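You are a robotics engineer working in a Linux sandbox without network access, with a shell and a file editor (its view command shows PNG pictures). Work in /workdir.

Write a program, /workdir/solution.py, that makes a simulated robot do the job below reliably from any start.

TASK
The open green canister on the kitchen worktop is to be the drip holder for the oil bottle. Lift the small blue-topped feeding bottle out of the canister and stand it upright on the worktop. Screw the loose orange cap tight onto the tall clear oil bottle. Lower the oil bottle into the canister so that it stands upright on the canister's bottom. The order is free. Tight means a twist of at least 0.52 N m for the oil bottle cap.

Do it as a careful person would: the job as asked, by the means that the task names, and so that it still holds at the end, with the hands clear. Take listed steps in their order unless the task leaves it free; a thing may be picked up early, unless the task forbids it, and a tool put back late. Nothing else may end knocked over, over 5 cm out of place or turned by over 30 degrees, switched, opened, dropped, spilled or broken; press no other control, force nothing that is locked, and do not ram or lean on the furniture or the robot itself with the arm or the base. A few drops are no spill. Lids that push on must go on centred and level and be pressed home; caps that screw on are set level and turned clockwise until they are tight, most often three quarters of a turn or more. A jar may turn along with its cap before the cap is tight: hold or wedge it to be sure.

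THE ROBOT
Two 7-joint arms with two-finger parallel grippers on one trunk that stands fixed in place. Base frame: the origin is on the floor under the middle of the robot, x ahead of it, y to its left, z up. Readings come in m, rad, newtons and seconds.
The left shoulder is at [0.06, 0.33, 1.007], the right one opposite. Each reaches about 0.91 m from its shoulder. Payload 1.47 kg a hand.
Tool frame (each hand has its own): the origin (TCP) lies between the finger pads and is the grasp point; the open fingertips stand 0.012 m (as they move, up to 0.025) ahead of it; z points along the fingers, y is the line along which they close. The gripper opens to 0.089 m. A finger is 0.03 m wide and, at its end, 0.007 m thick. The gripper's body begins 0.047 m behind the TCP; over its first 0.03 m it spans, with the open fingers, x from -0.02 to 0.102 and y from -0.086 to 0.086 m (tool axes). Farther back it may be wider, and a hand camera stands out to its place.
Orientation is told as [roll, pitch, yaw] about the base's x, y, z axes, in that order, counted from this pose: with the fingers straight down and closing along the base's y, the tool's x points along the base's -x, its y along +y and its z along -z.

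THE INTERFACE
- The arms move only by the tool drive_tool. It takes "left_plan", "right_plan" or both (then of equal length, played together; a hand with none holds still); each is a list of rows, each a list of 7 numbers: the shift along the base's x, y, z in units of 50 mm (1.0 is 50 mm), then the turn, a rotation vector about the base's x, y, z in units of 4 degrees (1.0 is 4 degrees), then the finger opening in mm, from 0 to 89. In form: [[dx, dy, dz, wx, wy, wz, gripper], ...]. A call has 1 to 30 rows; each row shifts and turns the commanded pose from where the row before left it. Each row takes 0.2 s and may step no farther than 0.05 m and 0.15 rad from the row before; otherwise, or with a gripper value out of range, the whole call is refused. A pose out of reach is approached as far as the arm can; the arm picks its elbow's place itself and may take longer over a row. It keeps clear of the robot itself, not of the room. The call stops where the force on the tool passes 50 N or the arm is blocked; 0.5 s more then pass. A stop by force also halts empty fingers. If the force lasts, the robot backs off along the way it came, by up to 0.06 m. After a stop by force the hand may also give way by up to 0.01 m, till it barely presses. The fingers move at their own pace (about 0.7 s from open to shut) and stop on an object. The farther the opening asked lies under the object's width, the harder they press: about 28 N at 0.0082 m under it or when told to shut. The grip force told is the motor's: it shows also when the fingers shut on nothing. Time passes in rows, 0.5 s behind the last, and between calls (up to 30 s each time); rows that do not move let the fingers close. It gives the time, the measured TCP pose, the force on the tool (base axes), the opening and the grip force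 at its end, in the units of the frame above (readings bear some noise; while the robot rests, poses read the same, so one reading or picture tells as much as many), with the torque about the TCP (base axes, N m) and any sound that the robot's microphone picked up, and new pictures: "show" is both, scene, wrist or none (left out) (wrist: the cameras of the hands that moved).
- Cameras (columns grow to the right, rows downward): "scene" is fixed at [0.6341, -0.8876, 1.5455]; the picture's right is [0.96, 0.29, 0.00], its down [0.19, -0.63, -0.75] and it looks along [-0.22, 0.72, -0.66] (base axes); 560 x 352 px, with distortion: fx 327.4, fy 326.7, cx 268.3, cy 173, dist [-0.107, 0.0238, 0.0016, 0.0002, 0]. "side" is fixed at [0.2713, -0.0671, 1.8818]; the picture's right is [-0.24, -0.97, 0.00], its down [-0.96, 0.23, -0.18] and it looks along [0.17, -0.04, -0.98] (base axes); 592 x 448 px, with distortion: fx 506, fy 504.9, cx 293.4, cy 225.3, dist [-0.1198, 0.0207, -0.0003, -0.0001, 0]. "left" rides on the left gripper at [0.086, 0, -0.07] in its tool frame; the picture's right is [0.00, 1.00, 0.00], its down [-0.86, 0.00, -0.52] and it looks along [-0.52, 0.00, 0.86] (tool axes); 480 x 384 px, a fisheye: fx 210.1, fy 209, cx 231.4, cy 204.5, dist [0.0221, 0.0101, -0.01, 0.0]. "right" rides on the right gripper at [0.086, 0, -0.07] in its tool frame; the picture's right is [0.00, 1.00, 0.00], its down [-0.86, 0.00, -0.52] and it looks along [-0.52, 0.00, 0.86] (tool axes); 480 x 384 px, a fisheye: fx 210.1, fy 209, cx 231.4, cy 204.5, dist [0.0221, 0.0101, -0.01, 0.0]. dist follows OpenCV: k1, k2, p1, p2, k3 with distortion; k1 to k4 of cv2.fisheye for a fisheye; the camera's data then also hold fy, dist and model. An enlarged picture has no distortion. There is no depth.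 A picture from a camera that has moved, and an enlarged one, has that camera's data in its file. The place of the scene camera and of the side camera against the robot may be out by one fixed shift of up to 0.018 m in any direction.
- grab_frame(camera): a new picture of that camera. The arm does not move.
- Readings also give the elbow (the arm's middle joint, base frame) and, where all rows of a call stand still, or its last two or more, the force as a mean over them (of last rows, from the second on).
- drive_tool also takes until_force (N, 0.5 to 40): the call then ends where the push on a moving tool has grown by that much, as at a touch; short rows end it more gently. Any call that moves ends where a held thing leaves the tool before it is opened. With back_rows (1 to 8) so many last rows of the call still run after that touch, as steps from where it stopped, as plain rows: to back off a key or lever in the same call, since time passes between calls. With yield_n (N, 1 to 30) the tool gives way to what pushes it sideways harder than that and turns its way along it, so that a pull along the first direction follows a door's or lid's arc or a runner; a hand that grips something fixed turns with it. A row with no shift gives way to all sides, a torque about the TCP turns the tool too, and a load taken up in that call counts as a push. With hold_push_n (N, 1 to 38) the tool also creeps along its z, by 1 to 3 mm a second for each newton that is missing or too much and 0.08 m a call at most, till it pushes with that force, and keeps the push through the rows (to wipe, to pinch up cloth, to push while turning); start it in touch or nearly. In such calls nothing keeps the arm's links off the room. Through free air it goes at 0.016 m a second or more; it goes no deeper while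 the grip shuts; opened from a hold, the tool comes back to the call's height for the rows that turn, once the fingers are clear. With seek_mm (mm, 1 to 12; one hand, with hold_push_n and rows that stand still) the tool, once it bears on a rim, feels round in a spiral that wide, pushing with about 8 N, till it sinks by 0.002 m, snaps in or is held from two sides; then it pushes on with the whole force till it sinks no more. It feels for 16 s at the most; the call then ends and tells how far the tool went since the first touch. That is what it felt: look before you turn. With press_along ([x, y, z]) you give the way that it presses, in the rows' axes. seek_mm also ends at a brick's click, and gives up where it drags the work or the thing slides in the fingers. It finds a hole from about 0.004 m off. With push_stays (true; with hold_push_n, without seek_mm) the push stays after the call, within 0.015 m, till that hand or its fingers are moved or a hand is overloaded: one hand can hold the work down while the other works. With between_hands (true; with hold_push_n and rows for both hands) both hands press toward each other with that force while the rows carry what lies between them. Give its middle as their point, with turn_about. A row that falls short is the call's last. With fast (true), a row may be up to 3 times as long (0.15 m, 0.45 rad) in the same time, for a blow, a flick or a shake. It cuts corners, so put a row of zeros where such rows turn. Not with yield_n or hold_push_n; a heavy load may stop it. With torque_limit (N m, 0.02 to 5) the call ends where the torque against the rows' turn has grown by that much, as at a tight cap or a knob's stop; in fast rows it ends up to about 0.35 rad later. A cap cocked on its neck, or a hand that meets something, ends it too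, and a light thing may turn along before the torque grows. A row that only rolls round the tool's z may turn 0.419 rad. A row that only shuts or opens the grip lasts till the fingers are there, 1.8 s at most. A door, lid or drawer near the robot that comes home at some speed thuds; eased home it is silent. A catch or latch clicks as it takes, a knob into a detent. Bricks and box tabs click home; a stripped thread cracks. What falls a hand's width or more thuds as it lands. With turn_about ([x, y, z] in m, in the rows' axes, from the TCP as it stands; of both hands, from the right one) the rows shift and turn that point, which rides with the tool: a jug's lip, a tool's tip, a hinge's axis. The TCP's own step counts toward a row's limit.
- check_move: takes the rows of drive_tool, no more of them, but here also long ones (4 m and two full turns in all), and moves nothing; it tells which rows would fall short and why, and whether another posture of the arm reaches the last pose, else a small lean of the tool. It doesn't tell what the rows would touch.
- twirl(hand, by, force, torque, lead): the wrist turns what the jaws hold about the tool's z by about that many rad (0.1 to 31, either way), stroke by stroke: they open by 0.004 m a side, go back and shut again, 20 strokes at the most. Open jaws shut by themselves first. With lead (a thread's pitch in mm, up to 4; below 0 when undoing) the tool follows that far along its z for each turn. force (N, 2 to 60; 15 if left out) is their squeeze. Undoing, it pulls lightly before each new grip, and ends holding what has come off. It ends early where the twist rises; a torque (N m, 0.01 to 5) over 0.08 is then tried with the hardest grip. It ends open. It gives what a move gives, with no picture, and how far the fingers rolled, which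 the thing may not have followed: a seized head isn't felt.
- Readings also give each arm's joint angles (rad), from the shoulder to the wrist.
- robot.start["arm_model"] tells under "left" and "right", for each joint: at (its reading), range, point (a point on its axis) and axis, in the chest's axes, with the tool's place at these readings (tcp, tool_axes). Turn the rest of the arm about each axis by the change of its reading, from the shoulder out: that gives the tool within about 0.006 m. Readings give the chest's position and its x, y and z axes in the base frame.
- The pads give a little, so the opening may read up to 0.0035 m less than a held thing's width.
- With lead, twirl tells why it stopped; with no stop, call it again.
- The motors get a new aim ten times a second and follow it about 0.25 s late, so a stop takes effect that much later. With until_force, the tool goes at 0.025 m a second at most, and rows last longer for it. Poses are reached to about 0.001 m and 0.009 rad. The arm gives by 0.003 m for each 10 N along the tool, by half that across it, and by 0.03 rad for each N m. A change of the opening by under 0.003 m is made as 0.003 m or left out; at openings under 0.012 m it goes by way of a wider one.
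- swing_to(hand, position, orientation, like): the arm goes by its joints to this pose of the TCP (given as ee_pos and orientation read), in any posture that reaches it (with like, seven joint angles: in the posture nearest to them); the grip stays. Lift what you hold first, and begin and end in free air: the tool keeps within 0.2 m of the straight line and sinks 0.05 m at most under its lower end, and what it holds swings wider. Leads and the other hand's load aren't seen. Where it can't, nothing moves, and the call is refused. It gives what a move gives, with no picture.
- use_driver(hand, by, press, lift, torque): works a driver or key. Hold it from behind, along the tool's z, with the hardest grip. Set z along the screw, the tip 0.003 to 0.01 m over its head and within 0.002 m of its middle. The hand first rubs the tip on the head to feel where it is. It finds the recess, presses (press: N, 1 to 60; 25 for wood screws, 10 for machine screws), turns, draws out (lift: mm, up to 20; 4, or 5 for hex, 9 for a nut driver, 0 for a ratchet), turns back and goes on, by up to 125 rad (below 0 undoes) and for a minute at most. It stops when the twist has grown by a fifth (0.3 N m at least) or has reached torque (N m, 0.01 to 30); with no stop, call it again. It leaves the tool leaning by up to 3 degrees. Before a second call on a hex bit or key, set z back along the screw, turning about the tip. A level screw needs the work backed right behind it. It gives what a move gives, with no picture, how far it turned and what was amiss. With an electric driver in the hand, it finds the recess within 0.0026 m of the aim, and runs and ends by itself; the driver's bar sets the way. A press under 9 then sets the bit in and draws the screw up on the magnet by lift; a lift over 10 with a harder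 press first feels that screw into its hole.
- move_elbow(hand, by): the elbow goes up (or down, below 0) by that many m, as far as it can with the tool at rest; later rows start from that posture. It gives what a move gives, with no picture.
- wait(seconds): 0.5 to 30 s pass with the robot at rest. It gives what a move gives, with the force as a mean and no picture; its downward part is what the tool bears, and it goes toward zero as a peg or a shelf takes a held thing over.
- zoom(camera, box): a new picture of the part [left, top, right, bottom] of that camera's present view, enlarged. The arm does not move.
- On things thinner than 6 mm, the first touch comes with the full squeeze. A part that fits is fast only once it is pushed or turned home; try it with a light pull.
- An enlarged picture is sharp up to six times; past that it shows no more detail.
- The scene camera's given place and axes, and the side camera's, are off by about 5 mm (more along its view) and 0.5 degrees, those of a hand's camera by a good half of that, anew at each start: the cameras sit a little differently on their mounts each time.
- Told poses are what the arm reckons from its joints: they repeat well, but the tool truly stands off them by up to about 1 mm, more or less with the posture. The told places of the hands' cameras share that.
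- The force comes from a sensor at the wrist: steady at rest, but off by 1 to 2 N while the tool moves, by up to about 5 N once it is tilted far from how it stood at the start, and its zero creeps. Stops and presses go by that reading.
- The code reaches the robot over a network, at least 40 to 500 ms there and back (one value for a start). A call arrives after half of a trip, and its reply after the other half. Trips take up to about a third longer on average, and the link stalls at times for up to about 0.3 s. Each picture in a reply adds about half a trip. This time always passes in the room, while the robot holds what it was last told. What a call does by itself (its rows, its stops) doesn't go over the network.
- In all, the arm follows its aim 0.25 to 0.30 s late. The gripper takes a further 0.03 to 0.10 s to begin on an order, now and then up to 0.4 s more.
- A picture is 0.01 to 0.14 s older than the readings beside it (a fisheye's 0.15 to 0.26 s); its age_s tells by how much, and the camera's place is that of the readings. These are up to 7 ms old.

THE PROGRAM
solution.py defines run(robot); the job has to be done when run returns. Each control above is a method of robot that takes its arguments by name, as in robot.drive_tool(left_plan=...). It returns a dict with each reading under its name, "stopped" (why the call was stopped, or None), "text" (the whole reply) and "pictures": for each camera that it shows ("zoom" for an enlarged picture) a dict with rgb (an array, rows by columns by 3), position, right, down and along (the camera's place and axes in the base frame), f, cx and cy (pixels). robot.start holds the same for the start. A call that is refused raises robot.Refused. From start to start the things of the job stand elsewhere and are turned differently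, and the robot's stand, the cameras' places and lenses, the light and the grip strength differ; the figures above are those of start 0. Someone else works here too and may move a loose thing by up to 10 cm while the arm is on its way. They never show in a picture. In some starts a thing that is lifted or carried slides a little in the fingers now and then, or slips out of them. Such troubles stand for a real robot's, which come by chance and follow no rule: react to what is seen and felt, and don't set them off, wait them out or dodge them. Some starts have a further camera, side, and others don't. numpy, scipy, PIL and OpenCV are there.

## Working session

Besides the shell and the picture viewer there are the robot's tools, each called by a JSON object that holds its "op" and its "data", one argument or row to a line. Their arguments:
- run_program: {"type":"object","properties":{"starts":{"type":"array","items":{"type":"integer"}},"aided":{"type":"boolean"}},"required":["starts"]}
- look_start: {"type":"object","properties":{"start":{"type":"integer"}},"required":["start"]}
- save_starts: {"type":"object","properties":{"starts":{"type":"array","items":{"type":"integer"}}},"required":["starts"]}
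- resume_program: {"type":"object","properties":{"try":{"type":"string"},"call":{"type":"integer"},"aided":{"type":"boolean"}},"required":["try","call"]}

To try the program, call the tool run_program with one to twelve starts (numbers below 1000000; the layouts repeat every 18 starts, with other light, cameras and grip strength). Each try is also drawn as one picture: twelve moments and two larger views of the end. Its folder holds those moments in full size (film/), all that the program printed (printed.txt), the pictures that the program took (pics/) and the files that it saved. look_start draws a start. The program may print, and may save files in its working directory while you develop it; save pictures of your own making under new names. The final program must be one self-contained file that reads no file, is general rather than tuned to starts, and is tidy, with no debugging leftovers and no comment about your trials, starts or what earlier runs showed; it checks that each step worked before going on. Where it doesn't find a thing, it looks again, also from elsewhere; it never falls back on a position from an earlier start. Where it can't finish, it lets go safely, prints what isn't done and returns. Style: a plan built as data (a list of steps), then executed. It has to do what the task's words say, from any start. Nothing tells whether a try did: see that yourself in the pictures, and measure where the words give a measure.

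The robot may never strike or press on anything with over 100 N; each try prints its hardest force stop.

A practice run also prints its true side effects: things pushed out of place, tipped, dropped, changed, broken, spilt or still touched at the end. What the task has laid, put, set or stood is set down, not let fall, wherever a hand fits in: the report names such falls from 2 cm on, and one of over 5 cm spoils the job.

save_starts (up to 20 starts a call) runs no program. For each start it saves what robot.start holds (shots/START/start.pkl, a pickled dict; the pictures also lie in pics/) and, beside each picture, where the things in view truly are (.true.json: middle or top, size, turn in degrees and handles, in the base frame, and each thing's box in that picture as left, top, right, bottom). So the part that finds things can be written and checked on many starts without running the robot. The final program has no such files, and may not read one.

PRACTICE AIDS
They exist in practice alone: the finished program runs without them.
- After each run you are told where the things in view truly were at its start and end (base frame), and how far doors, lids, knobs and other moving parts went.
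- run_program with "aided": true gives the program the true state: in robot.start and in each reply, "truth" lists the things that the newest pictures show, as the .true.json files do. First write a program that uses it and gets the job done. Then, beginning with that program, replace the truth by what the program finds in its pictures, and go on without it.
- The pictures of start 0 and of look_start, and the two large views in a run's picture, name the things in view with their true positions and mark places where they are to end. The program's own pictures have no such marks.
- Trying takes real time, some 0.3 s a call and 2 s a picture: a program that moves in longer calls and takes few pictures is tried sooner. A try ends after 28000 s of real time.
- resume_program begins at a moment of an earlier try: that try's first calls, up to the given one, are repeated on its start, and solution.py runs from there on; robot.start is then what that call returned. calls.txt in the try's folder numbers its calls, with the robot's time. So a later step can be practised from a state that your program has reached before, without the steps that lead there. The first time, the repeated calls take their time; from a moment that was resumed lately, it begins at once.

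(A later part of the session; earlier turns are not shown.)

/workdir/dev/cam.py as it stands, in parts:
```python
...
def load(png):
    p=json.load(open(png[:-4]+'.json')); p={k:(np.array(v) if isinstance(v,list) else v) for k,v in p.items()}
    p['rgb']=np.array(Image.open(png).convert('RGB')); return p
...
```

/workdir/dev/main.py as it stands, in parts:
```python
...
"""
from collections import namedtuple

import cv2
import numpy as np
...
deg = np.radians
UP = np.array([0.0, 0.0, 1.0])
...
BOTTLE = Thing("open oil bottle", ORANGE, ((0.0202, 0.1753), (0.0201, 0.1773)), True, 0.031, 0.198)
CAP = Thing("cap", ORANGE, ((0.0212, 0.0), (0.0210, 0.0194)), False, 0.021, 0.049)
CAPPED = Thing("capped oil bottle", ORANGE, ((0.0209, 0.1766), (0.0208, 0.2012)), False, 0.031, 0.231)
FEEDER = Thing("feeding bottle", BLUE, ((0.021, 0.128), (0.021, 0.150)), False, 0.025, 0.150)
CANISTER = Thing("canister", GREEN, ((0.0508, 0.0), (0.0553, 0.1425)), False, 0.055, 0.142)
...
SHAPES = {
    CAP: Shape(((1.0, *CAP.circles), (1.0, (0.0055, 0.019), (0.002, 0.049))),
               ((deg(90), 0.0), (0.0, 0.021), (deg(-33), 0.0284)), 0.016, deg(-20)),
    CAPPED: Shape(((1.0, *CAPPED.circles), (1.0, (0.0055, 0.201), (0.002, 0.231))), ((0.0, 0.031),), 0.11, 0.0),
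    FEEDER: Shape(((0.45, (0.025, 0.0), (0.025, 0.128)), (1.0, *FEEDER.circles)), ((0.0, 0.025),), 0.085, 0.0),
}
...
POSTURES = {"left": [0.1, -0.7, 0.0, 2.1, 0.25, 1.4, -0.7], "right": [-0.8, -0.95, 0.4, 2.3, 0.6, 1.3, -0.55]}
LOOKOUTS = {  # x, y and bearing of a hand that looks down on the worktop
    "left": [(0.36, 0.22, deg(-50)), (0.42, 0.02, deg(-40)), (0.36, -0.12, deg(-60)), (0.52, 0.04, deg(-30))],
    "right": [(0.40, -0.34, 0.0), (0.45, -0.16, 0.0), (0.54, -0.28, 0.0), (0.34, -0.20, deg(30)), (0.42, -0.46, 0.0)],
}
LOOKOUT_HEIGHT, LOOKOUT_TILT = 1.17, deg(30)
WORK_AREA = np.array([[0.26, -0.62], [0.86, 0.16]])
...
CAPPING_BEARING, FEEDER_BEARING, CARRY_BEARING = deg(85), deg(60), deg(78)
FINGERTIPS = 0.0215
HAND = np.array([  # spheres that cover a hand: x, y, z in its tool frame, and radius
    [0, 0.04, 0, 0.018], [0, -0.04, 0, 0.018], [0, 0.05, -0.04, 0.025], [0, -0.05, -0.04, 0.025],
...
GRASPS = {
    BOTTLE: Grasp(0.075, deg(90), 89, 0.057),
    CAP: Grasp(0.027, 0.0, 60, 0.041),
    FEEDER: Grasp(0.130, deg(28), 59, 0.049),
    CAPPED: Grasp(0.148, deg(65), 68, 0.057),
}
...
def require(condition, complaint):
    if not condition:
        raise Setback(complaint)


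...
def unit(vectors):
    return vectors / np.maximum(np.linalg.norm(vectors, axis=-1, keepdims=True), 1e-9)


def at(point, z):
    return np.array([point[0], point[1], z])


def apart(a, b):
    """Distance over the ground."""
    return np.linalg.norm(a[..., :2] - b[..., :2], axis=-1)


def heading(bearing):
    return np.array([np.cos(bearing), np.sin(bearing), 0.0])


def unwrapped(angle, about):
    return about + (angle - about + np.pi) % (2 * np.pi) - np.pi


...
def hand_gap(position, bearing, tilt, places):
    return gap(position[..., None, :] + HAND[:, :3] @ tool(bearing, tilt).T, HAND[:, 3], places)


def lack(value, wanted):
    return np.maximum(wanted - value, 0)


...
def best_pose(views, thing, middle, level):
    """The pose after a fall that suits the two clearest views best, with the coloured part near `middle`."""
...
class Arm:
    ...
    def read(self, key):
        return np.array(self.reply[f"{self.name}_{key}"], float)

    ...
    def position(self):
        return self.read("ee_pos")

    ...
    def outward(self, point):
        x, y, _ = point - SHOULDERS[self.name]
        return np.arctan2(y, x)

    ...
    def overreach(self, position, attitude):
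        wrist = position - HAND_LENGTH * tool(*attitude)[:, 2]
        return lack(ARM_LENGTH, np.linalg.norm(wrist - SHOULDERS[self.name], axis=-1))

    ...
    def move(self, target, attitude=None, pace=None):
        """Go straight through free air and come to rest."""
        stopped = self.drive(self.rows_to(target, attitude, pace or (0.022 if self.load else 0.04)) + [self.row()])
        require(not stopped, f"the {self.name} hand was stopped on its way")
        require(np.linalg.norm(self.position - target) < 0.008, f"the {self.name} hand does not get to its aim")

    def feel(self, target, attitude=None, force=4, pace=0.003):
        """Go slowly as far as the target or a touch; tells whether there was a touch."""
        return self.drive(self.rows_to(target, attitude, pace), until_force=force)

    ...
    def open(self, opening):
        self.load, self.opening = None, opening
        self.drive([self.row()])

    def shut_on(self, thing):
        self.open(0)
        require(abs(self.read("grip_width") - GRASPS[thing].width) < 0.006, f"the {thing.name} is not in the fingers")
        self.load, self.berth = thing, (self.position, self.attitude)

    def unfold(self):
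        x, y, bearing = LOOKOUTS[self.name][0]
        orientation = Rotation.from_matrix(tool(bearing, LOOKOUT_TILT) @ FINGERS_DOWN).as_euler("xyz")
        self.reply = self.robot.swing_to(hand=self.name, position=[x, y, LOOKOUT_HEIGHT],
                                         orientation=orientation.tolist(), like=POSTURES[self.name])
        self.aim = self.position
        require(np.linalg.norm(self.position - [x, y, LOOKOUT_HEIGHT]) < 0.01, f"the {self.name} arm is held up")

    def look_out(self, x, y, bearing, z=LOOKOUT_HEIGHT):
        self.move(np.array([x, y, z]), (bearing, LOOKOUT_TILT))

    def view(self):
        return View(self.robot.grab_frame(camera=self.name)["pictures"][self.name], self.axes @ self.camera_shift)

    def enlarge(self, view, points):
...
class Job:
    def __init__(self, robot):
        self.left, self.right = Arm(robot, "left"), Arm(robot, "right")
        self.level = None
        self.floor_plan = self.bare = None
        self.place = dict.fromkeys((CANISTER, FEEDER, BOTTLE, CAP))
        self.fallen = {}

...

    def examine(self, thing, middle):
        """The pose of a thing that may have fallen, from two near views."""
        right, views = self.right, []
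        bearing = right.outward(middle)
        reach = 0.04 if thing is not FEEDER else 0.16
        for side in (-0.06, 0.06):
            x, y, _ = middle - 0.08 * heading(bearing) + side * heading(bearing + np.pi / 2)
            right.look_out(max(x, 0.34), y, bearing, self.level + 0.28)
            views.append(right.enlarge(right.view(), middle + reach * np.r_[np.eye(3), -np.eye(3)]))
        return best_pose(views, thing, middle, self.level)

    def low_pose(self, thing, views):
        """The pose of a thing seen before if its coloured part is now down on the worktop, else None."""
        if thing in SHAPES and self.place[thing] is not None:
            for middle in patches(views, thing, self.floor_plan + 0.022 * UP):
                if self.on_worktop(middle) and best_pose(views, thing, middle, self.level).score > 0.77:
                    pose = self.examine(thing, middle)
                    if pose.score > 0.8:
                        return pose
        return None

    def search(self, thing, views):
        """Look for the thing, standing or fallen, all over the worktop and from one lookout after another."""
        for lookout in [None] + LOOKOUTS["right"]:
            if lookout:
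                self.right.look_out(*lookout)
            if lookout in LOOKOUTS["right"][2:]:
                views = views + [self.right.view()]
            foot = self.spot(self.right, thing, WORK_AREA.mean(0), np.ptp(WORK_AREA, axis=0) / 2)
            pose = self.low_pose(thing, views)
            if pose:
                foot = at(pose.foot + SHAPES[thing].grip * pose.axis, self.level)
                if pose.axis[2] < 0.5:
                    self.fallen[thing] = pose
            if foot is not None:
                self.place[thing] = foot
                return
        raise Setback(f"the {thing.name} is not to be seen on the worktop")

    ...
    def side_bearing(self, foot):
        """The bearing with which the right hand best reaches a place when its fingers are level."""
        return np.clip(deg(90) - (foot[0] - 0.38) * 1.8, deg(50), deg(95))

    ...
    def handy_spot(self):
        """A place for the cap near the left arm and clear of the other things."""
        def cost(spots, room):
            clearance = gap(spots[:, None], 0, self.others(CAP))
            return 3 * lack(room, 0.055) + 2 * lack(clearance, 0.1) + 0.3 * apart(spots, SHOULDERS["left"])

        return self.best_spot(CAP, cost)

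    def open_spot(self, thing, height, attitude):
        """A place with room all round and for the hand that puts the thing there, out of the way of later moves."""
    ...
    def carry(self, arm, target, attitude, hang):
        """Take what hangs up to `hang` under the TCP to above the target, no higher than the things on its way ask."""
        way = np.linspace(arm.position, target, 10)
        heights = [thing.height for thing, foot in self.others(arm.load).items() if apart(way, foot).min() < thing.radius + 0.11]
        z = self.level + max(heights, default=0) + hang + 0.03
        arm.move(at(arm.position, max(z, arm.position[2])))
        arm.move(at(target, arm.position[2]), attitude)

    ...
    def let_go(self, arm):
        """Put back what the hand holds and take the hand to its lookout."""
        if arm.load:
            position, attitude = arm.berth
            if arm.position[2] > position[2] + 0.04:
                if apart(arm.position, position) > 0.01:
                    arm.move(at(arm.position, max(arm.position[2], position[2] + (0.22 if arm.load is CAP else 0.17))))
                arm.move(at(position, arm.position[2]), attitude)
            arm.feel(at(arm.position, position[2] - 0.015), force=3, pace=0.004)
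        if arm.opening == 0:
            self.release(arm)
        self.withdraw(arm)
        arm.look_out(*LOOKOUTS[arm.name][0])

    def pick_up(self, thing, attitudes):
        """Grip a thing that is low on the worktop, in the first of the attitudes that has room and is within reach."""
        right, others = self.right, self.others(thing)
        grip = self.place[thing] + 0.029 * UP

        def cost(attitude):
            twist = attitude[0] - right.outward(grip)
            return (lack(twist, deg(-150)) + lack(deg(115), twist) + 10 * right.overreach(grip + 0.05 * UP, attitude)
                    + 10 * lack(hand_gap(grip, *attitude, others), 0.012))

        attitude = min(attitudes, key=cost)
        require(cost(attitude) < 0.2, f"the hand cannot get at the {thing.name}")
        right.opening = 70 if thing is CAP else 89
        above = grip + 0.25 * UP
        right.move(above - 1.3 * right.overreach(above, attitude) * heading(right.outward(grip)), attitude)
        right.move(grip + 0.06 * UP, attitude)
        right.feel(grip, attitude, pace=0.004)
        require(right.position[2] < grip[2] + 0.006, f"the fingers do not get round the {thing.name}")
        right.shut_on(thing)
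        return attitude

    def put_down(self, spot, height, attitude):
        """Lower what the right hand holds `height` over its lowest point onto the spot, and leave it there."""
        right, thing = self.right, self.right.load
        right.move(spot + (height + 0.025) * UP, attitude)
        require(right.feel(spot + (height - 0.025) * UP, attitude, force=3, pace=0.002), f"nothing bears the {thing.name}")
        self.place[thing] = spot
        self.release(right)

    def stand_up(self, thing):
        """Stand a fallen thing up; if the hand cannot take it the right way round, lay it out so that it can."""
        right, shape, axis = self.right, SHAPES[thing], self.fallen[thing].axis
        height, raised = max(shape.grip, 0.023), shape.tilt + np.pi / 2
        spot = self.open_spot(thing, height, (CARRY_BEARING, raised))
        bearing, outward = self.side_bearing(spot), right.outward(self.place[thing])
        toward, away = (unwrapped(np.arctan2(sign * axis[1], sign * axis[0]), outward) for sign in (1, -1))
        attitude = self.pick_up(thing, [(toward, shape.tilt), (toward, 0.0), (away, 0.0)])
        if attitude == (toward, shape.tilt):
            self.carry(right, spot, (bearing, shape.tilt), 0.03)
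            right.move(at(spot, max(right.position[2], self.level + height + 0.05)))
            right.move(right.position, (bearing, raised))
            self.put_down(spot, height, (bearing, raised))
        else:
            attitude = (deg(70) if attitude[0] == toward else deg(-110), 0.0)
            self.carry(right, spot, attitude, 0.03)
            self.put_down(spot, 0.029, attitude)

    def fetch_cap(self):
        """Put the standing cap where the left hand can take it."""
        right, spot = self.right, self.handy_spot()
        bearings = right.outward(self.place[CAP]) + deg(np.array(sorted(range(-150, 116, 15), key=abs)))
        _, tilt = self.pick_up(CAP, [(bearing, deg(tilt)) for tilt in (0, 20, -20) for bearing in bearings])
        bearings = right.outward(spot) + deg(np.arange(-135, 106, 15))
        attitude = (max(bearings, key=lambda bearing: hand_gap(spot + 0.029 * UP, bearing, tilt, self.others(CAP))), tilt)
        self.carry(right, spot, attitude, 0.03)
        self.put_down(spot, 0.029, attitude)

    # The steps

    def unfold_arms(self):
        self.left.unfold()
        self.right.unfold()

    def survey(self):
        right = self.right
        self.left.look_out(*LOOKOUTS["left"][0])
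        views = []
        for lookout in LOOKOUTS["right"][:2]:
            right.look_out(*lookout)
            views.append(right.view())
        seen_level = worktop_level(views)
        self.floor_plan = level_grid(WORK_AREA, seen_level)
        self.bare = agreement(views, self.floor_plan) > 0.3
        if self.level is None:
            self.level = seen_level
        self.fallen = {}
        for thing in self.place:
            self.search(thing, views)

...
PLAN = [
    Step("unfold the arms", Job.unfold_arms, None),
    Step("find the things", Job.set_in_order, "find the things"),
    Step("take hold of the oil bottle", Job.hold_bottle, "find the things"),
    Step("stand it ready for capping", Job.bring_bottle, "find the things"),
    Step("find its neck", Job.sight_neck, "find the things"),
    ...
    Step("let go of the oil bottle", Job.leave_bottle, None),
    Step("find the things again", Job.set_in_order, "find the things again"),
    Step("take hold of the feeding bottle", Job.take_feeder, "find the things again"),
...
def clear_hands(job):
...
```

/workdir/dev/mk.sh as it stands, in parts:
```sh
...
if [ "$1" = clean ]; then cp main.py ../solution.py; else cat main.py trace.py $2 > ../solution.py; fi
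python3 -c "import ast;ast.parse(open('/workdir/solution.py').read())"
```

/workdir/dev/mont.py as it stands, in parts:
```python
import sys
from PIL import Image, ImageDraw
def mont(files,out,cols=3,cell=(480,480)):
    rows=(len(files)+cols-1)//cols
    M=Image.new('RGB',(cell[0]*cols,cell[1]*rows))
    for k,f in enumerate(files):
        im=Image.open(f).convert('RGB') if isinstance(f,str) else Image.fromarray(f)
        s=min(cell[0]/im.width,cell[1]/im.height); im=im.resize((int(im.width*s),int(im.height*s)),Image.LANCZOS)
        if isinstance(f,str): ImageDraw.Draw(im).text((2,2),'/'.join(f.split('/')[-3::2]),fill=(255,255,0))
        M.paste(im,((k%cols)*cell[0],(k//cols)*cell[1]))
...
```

View /workdir/runs/021_start1/film.png

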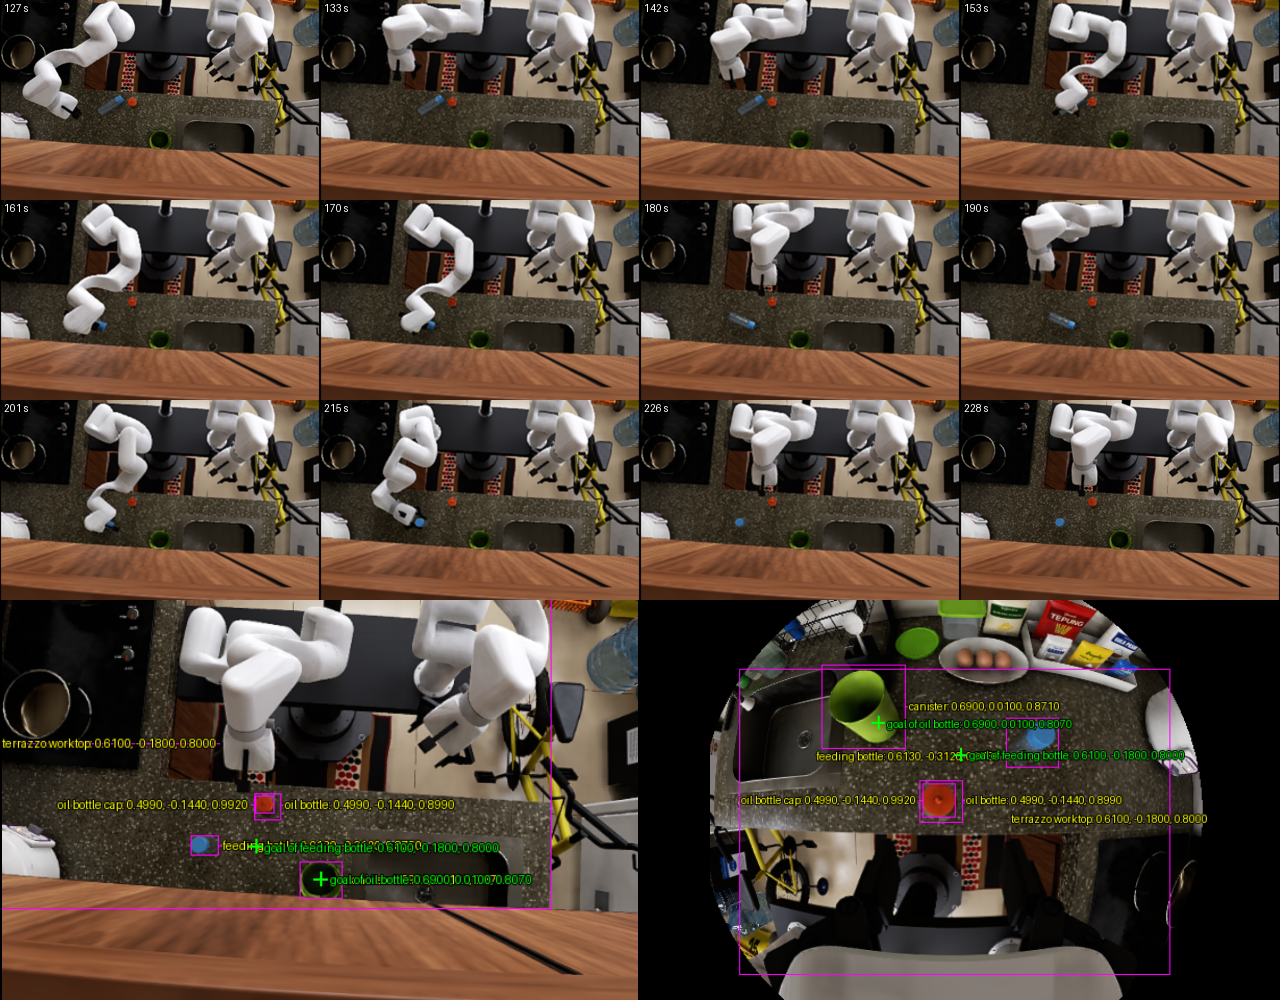

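```bash
cd /workdir; grep -n "left the tool\|slipped" runs/013_start24/out.txt runs/016_start24/out.txt runs/015_start24/out.txt runs/014_start24/out.txt runs/013_start25/out.txt| cut -c1-170; cat > dev/x3.py <<'EOF'

# resume helper: preset the job's knowledge and start the plan at a later step
_init = Job.__init__
def _preset(job, robot):
    _init(job, robot); job.level = 0.7997
    job.place = {t: np.array([.5, -.15, .7997]) for t in THINGS}
    for arm in (job.left, job.right):
        arm.opening = 0
    BEFORE(job)
    clear_hands(job)
Job.__init__ = _preset
def BEFORE(job): pass
exec(open('/workdir/dev/x3_cfg.py').read()) if False else None
EOF
sed -i '$d' dev/x3.py; cat > dev/mkr.sh <<'EOF'
# mkr.sh PHASE LASTSTEP [extra.py] : build a resume version
cd /workdir/dev
if [ "$1" = 1 ]; then T="(CANISTER, FEEDER, BOTTLE, CAP)"; F="find the things"; else T="(CANISTER, FEEDER, CAPPED)"; F="find the things again"; fi
(cat main.py trace.py x3.py; echo "THINGS = $T"; echo "_n = [s.name for s in PLAN]; PLAN[:] = PLAN[_n.index('$F'):_n.index('$2') + 1]"; [ -n "$3" ] && cat $3) > ../solution.py
python3 -c "import ast;ast.parse(open('/workdir/solution.py').read())"
EOF
grep -n "EXC" -B2 runs/013_start24/out.txt | head -5 | cut -c1-200; awk '$2>40 && $2<75' runs/013_start24/calls.txt | tr '\n' ';' | cut -c1-900
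```

```text
runs/013_start24/out.txt:63:  t65.8 l n7  [419.4, -50.2, 938.9] att [103.4, -0.2] F [-0.1, -0.2, 0.2] Mz 0.00 w 0.0 j7 2.00 STOP stopped in row 7 (left hand): the held th
runs/013_start24/out.txt:64:EXC Setback('the cap has slipped out of the fingers')
runs/013_start25/out.txt:123:  t155.2 l n8  [470.3, -50.6, 1078.8] att [106.3, 0.2] F [-0.2, -0.2, -0.1] Mz 0.00 w 21.6 j7 2.17 STOP stopped in row 8 (left hand): the hel
runs/013_start25/out.txt:124:EXC Setback('the cap has slipped out of the fingers')
62-    SHIFT left [2.6, 1.4, -3.3]
63-  t65.8 l n7  [419.4, -50.2, 938.9] att [103.4, -0.2] F [-0.1, -0.2, 0.2] Mz 0.00 w 0.0 j7 2.00 STOP stopped in row 7 (left hand): the held thing left the tool; the commanded pose is now the measur
64:EXC Setback('the cap has slipped out of the fingers')
--
78-    FIND l cap None rel None
36 44.7 s drive_tool;37 44.8 s grab_frame;38 44.9 s zoom;39 46.6 s drive_tool;40 49.2 s drive_tool;41 49.3 s grab_frame;42 49.4 s zoom;43 52.1 s drive_tool;44 52.1 s grab_frame;45 52.3 s zoom;46 53.3 s drive_tool;47 54.6 s drive_tool;48 54.6 s grab_frame;49 54.7 s zoom;50 55.8 s drive_tool;51 56.8 s drive_tool;52 61.1 s drive_tool;53 62.2 s drive_tool;54 63.8 s drive_tool;55 63.8 s grab_frame;56 64.0 s zoom;57 65.8 s drive_tool;58 67.2 s drive_tool;59 68.5 s drive_tool;60 70.1 s drive_tool;61 70.2 s grab_frame;62 70.5 s zoom;63 72.2 s drive_tool;64 72.3 s grab_frame;65 72.4 s zoom;66 74.0 s drive_tool;grep: runs/016_start24/out.txt: No such file or directory
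grep: runs/015_start24/out.txt: No such file or directory
grep: runs/014_start24/out.txt: No such file or directory
```

```bash
cd /workdir; sh dev/mkr.sh 1 "tighten the cap"
```

```text
(no output)
```

{"op": "resume_program", "data": {
  "try": "013_start24",
  "call": 57,
  "aided": true
}}

```text
start 24: the program ran to its end; ended at 232 s after 234 calls; force stops 0; side effects: none; picture: runs/022_start24/film.png
truly, at the start (base frame, m): feeding bottle middle [0.59, -0.04, 0.879], turned -90.0 degrees; terrazzo worktop top [0.51, -0.23, 0.8], turned -90.0 degrees; oil bottle middle [0.366, -0.193, 0.899], turned -139.0 degrees; canister middle [0.59, -0.04, 0.871], turned -90.0 degrees; oil bottle cap middle [0.42, -0.05, 0.81], turned -90.0 degrees; soup bowl middle [0.78, 0.07, 1.272], turned -90.0 degrees; steel fork middle [0.725, 0.0, 0.889], turned -178.0 degrees
truly, at the end (base frame, m): feeding bottle middle [0.59, -0.04, 0.879], turned -90.0 degrees; terrazzo worktop top [0.51, -0.23, 0.8], turned -90.0 degrees; oil bottle middle [0.427, -0.257, 0.899], turned -146.0 degrees; canister middle [0.59, -0.04, 0.871], turned -90.0 degrees; oil bottle cap middle [0.545, 0.018, 0.823], turned -13.0 degrees
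Setback in 'find the things': the cap is not to be seen on the worktop.
Setback in 'find the things': the cap is not to be seen on the worktop.
Setback in 'find the things': the cap is not to be seen on the worktop.
Setback in 'find the things': the cap is not to be seen on the worktop.
Not done: find the things; take hold of the oil bottle; stand it ready for capping; find its neck; pick up the cap; set the cap on the neck; screw the cap down; tighten the cap.
```

```bash
cd /workdir; grep "POSE cap\|FIND r cap" runs/022_start24/out.txt | head -14 | cut -c1-120; python3 - <<'EOF'
import glob,json,os,sys
sys.path.insert(0,'/workdir/dev')
from mont import mont
seen={}
for p in sorted(glob.glob('/workdir/runs/022_start24/pics/*_right.json')):
    k=tuple(round(v,1) for v in json.load(open(p))['position'][:2])+(round(json.load(open(p))['along'][1],1),)
    seen.setdefault(k,p[:-5]+'.png')
print(list(seen.values()))
mont(list(seen.values())[:6],'/tmp/m.png',3,(480,384))
EOF
```

```text
    FIND r cap None rel None
    FIND r cap None rel None
    POSE cap 2 s 0.76 mid [546.6, 13.6, 820.7] slope 0 yaw 159
    FIND r cap None rel None
    FIND r cap None rel None
    POSE cap 2 s 0.76 mid [546.6, 13.6, 820.7] slope 0 yaw 159
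    FIND r cap None rel None
    FIND r cap None rel None
    POSE cap 2 s 0.76 mid [546.6, 13.6, 820.7] slope 0 yaw 159
    FIND r cap None rel None
    FIND r cap None rel None
    POSE cap 3 s 0.76 mid [546.6, 13.6, 820.7] slope 0 yaw 159
    FIND r cap None rel None
    FIND r cap None rel None
['/workdir/runs/022_start24/pics/083_right.png', '/workdir/runs/022_start24/pics/085_right.png', '/workdir/runs/022_start24/pics/121_right.png', '/workdir/runs/022_start24/pics/126_right.png', '/workdir/runs/022_start24/pics/133_right.png', '/workdir/runs/022_start24/pics/137_right.png', '/workdir/runs/022_start24/pics/140_right.png']
```

View /tmp/m.png

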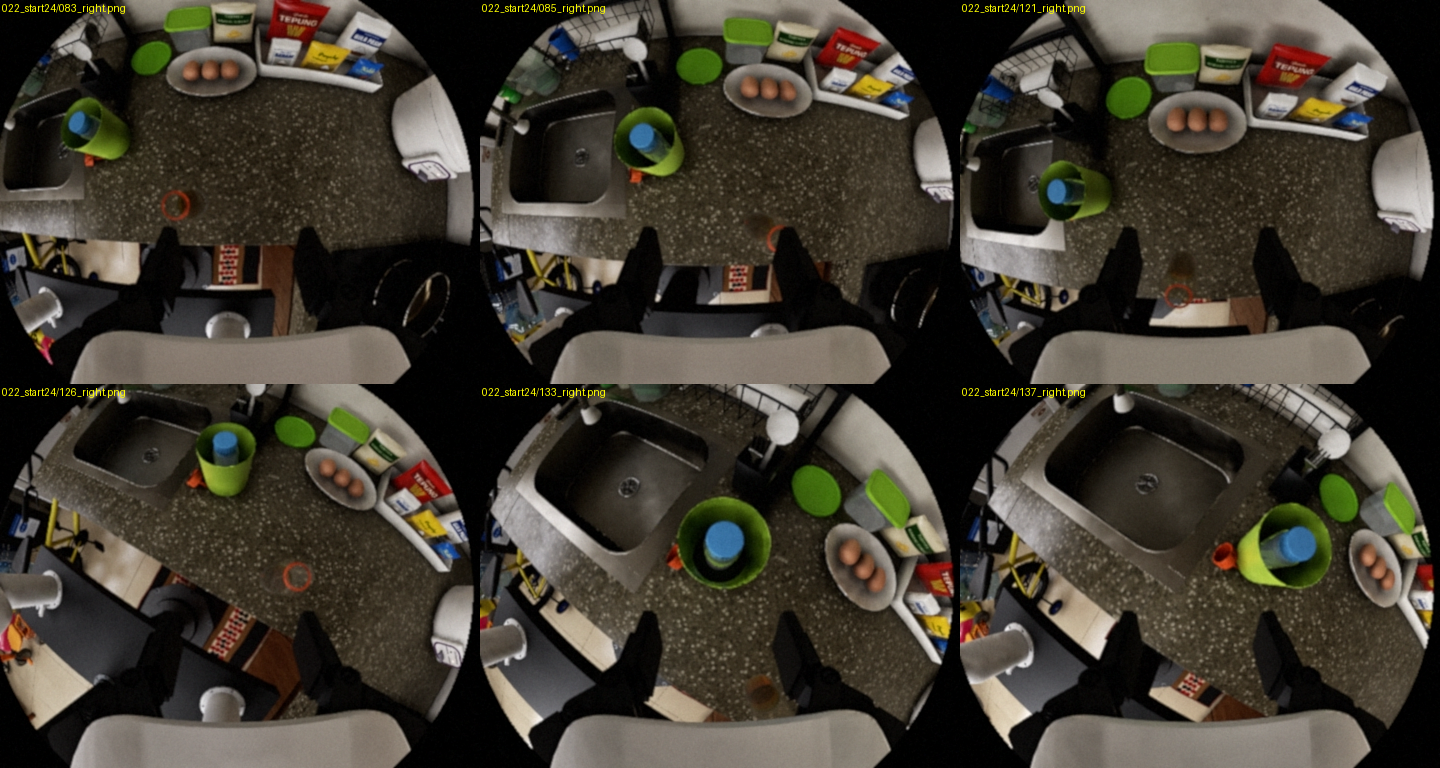

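```bash
cd /workdir/dev; python3 - <<'EOF'
s=open('main.py').read()
def rep(a,b,n=1):
    global s
    assert s.count(a)==n,(a,s.count(a))
    s=s.replace(a,b)
def cut(a,b,new):
    global s
    i=s.index(a); j=s.index(b,i)
    s=s[:i]+new+s[j:]
cut("LOOKOUTS = {","LOOKOUT_HEIGHT,",'''LOOKOUTS = [  # x, y and bearing of the right hand as it looks down on the worktop
    (0.40, -0.34, 0.0), (0.45, -0.16, 0.0), (0.44, 0.05, deg(10)), (0.34, -0.08, deg(20)), (0.54, -0.28, 0.0), (0.38, -0.46, 0.0),
]
RESTS = {"left": (0.34, 0.28, deg(-50)), "right": LOOKOUTS[0]}
''')
rep("LOOKOUTS[self.name][0]","RESTS[self.name]")
rep("LOOKOUTS[arm.name][0]","RESTS[arm.name]")
rep('LOOKOUTS["left"][0]','RESTS["left"]',2)
s=s.replace('LOOKOUTS["right"]','LOOKOUTS')
rep("from collections import namedtuple\n","from collections import namedtuple\nfrom itertools import product\n")
cut("    def examine(","    def low_pose(",'''    def examine(self, thing, middle):
        """The pose of a thing that may have fallen, from two near views on the side away from its neighbour."""
        right, views = self.right, []
        bearing, half = right.outward(middle), 0.16 if thing is FEEDER else 0.04
        neighbour = min(self.others(thing).values(), key=lambda foot: apart(foot, middle))
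        aside = unit(at(middle - neighbour, 0))
        for side in (-0.05, 0.05):
            x, y, _ = middle - 0.06 * heading(bearing) + 0.05 * aside + side * np.cross(UP, aside)
            right.look_out(max(x, 0.33), y, bearing, self.level + 0.28)
            views.append(right.enlarge(right.view(), middle + half * np.r_[np.eye(3), -np.eye(3)]))
        return best_pose(views, thing, middle, self.level)

''')
cut("    def pick_up(","    def put_down(",'''    def pick_up(self, thing, attitudes, points):
        """Grip a thing low on the worktop in the first way that has room and is within reach; gives that way."""
        right, others = self.right, self.others(thing)

        def cost(way):
            attitude, grip = way[0], way[1] + LOW_GRIP * UP
            twist = attitude[0] - right.outward(grip)
            return (lack(twist, deg(-150)) + lack(deg(115), twist) + 10 * right.overreach(grip + 0.05 * UP, attitude)
                    + 10 * lack(hand_gap(grip, *attitude, others), 0.008))

        attitude, point = way = min(product(attitudes, points), key=cost)
        require(cost(way) < 0.15, f"the hand cannot get at the {thing.name}")
        right.opening = 70 if thing is CAP else 89
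        above = point + 0.28 * UP
        right.move(above - 1.3 * right.overreach(above, attitude) * heading(right.outward(point)), attitude)
        right.move(point + 0.16 * UP, attitude)
        right.feel(point + LOW_GRIP * UP, attitude, pace=0.005)
        require(right.position[2] < point[2] + LOW_GRIP + 0.006, f"the fingers do not get round the {thing.name}")
        right.shut_on(thing, 0.014)
        return way

''')
rep('''    def shut_on(self, thing):
        self.open(0)
        require(abs(self.read("grip_width") - GRASPS[thing].width) < 0.006,''','''    def shut_on(self, thing, slack=0.006):
        self.open(0)
        require(abs(self.read("grip_width") - GRASPS[thing].width) < slack,''')
rep("FINGERTIPS = 0.0215\n","FINGERTIPS, LOW_GRIP = 0.0215, 0.029\n")
cut("    def stand_up(","    # The steps",'''    def stand_up(self, thing):
        """Stand a fallen thing up; if the hand cannot take it the right way, lay it out so that it can."""
        right, shape, middle = self.right, SHAPES[thing], self.place[thing]
        axis = unit(at(self.fallen[thing].axis, 0))
        height, raised = max(shape.grip, 0.023), shape.tilt + np.pi / 2
        spot = self.open_spot(thing, height, (CARRY_BEARING, raised))
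        bearing, along = self.side_bearing(spot), np.arctan2(axis[1], axis[0])
        skews = (0, 20, -20, 40, -40, 60, -60, 80, -80) if thing is CAP else (0, 12, -12)
        attitudes = [(unwrapped(along + deg(skew + reverse), right.outward(middle)), tilt)
                     for skew in skews for tilt in (shape.tilt, 0.0, deg(20), deg(-28)) for reverse in (0, 180)]
        points = [middle + shift * axis for shift in ((0,) if thing is CAP else (0, -0.03, 0.03, -0.06))]
        attitude, point = self.pick_up(thing, attitudes, points)
        if attitude == attitudes[0] and point is points[0]:
            self.carry(right, spot, (bearing, shape.tilt), 0.03)
            right.move(at(spot, max(right.position[2], self.level + height + 0.05)))
            right.move(right.position, (bearing, raised))
            self.put_down(spot, height, (bearing, raised))
        else:
            attitude = (deg(70) if heading(attitude[0]) @ axis > 0 else deg(-110), attitude[1])
            self.carry(right, spot, attitude, 0.03)
            self.put_down(spot, LOW_GRIP, attitude)

    def fetch_cap(self):
        """Put the standing cap where the left hand can take it."""
        right, spot, cap = self.right, self.handy_spot(), self.place[CAP]
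        twists = deg(sorted(range(-135, 106, 15), key=abs))
        attitudes = [(right.outward(cap) + twist, tilt) for tilt in (0.0, deg(20), deg(-28)) for twist in twists]
        (_, tilt), _ = self.pick_up(CAP, attitudes, [cap])
        bearing = max(right.outward(spot) + twists, key=lambda b: hand_gap(spot + LOW_GRIP * UP, b, tilt, self.others(CAP)))
        self.carry(right, spot, (bearing, tilt), 0.03)
        self.put_down(spot, LOW_GRIP, (bearing, tilt))

''')
open('main.py','w').write(s)
EOF
sh mkr.sh 1 "tighten the cap"
```

```text
(no output)
```

{"op": "resume_program", "data": {
  "try": "013_start24",
  "call": 57,
  "aided": true
}}

```text
start 24: the program ran to its end; ended at 440 s after 406 calls; force stops 0; side effects: oil bottle is still touched; picture: runs/023_start24/film.png
truly, at the start (base frame, m): feeding bottle middle [0.59, -0.04, 0.879], turned -90.0 degrees; terrazzo worktop top [0.51, -0.23, 0.8], turned -90.0 degrees; oil bottle middle [0.366, -0.193, 0.899], turned -139.0 degrees; canister middle [0.59, -0.04, 0.871], turned -90.0 degrees; oil bottle cap middle [0.42, -0.05, 0.81], turned -90.0 degrees; soup bowl middle [0.78, 0.07, 1.272], turned -90.0 degrees; steel fork middle [0.725, 0.0, 0.889], turned -178.0 degrees
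truly, at the end (base frame, m): feeding bottle middle [0.592, -0.041, 0.879], turned -91.0 degrees; terrazzo worktop top [0.51, -0.23, 0.8], turned -90.0 degrees; oil bottle middle [0.426, -0.21, 0.899], turned -146.0 degrees; canister middle [0.592, -0.041, 0.871], turned -91.0 degrees; oil bottle cap middle [0.426, -0.209, 0.992], turned -94.0 degrees; egg middle [0.757, -0.243, 0.823], turned -5.0 degrees; egg dish middle [0.75, -0.29, 0.816], turned -90.0 degrees; egg middle [0.756, -0.289, 0.823], turned -2.0 degrees; egg middle [0.756, -0.335, 0.823], turned 0.0 degrees; steel fork middle [0.725, 0.0, 0.889], turned -178.0 degrees; cutlery holder middle [0.75, -0.003, 0.85], turned -90.0 degrees; rice paddle middle [0.76, -0.01, 0.899], turned 0.0 degrees; canister lid middle [0.83, -0.12, 0.805], turned -90.0 degrees; salt packet middle [0.78, -0.46, 0.856], turned -90.0 degrees; chilli box lid middle [0.875, -0.235, 0.896], turned -90.0 degrees
Setback in 'find the things': the fingers do not get round the cap.
Setback in 'find the things': the fingers do not get round the cap.
Setback in 'find the things': the fingers do not get round the cap.
Done.
```

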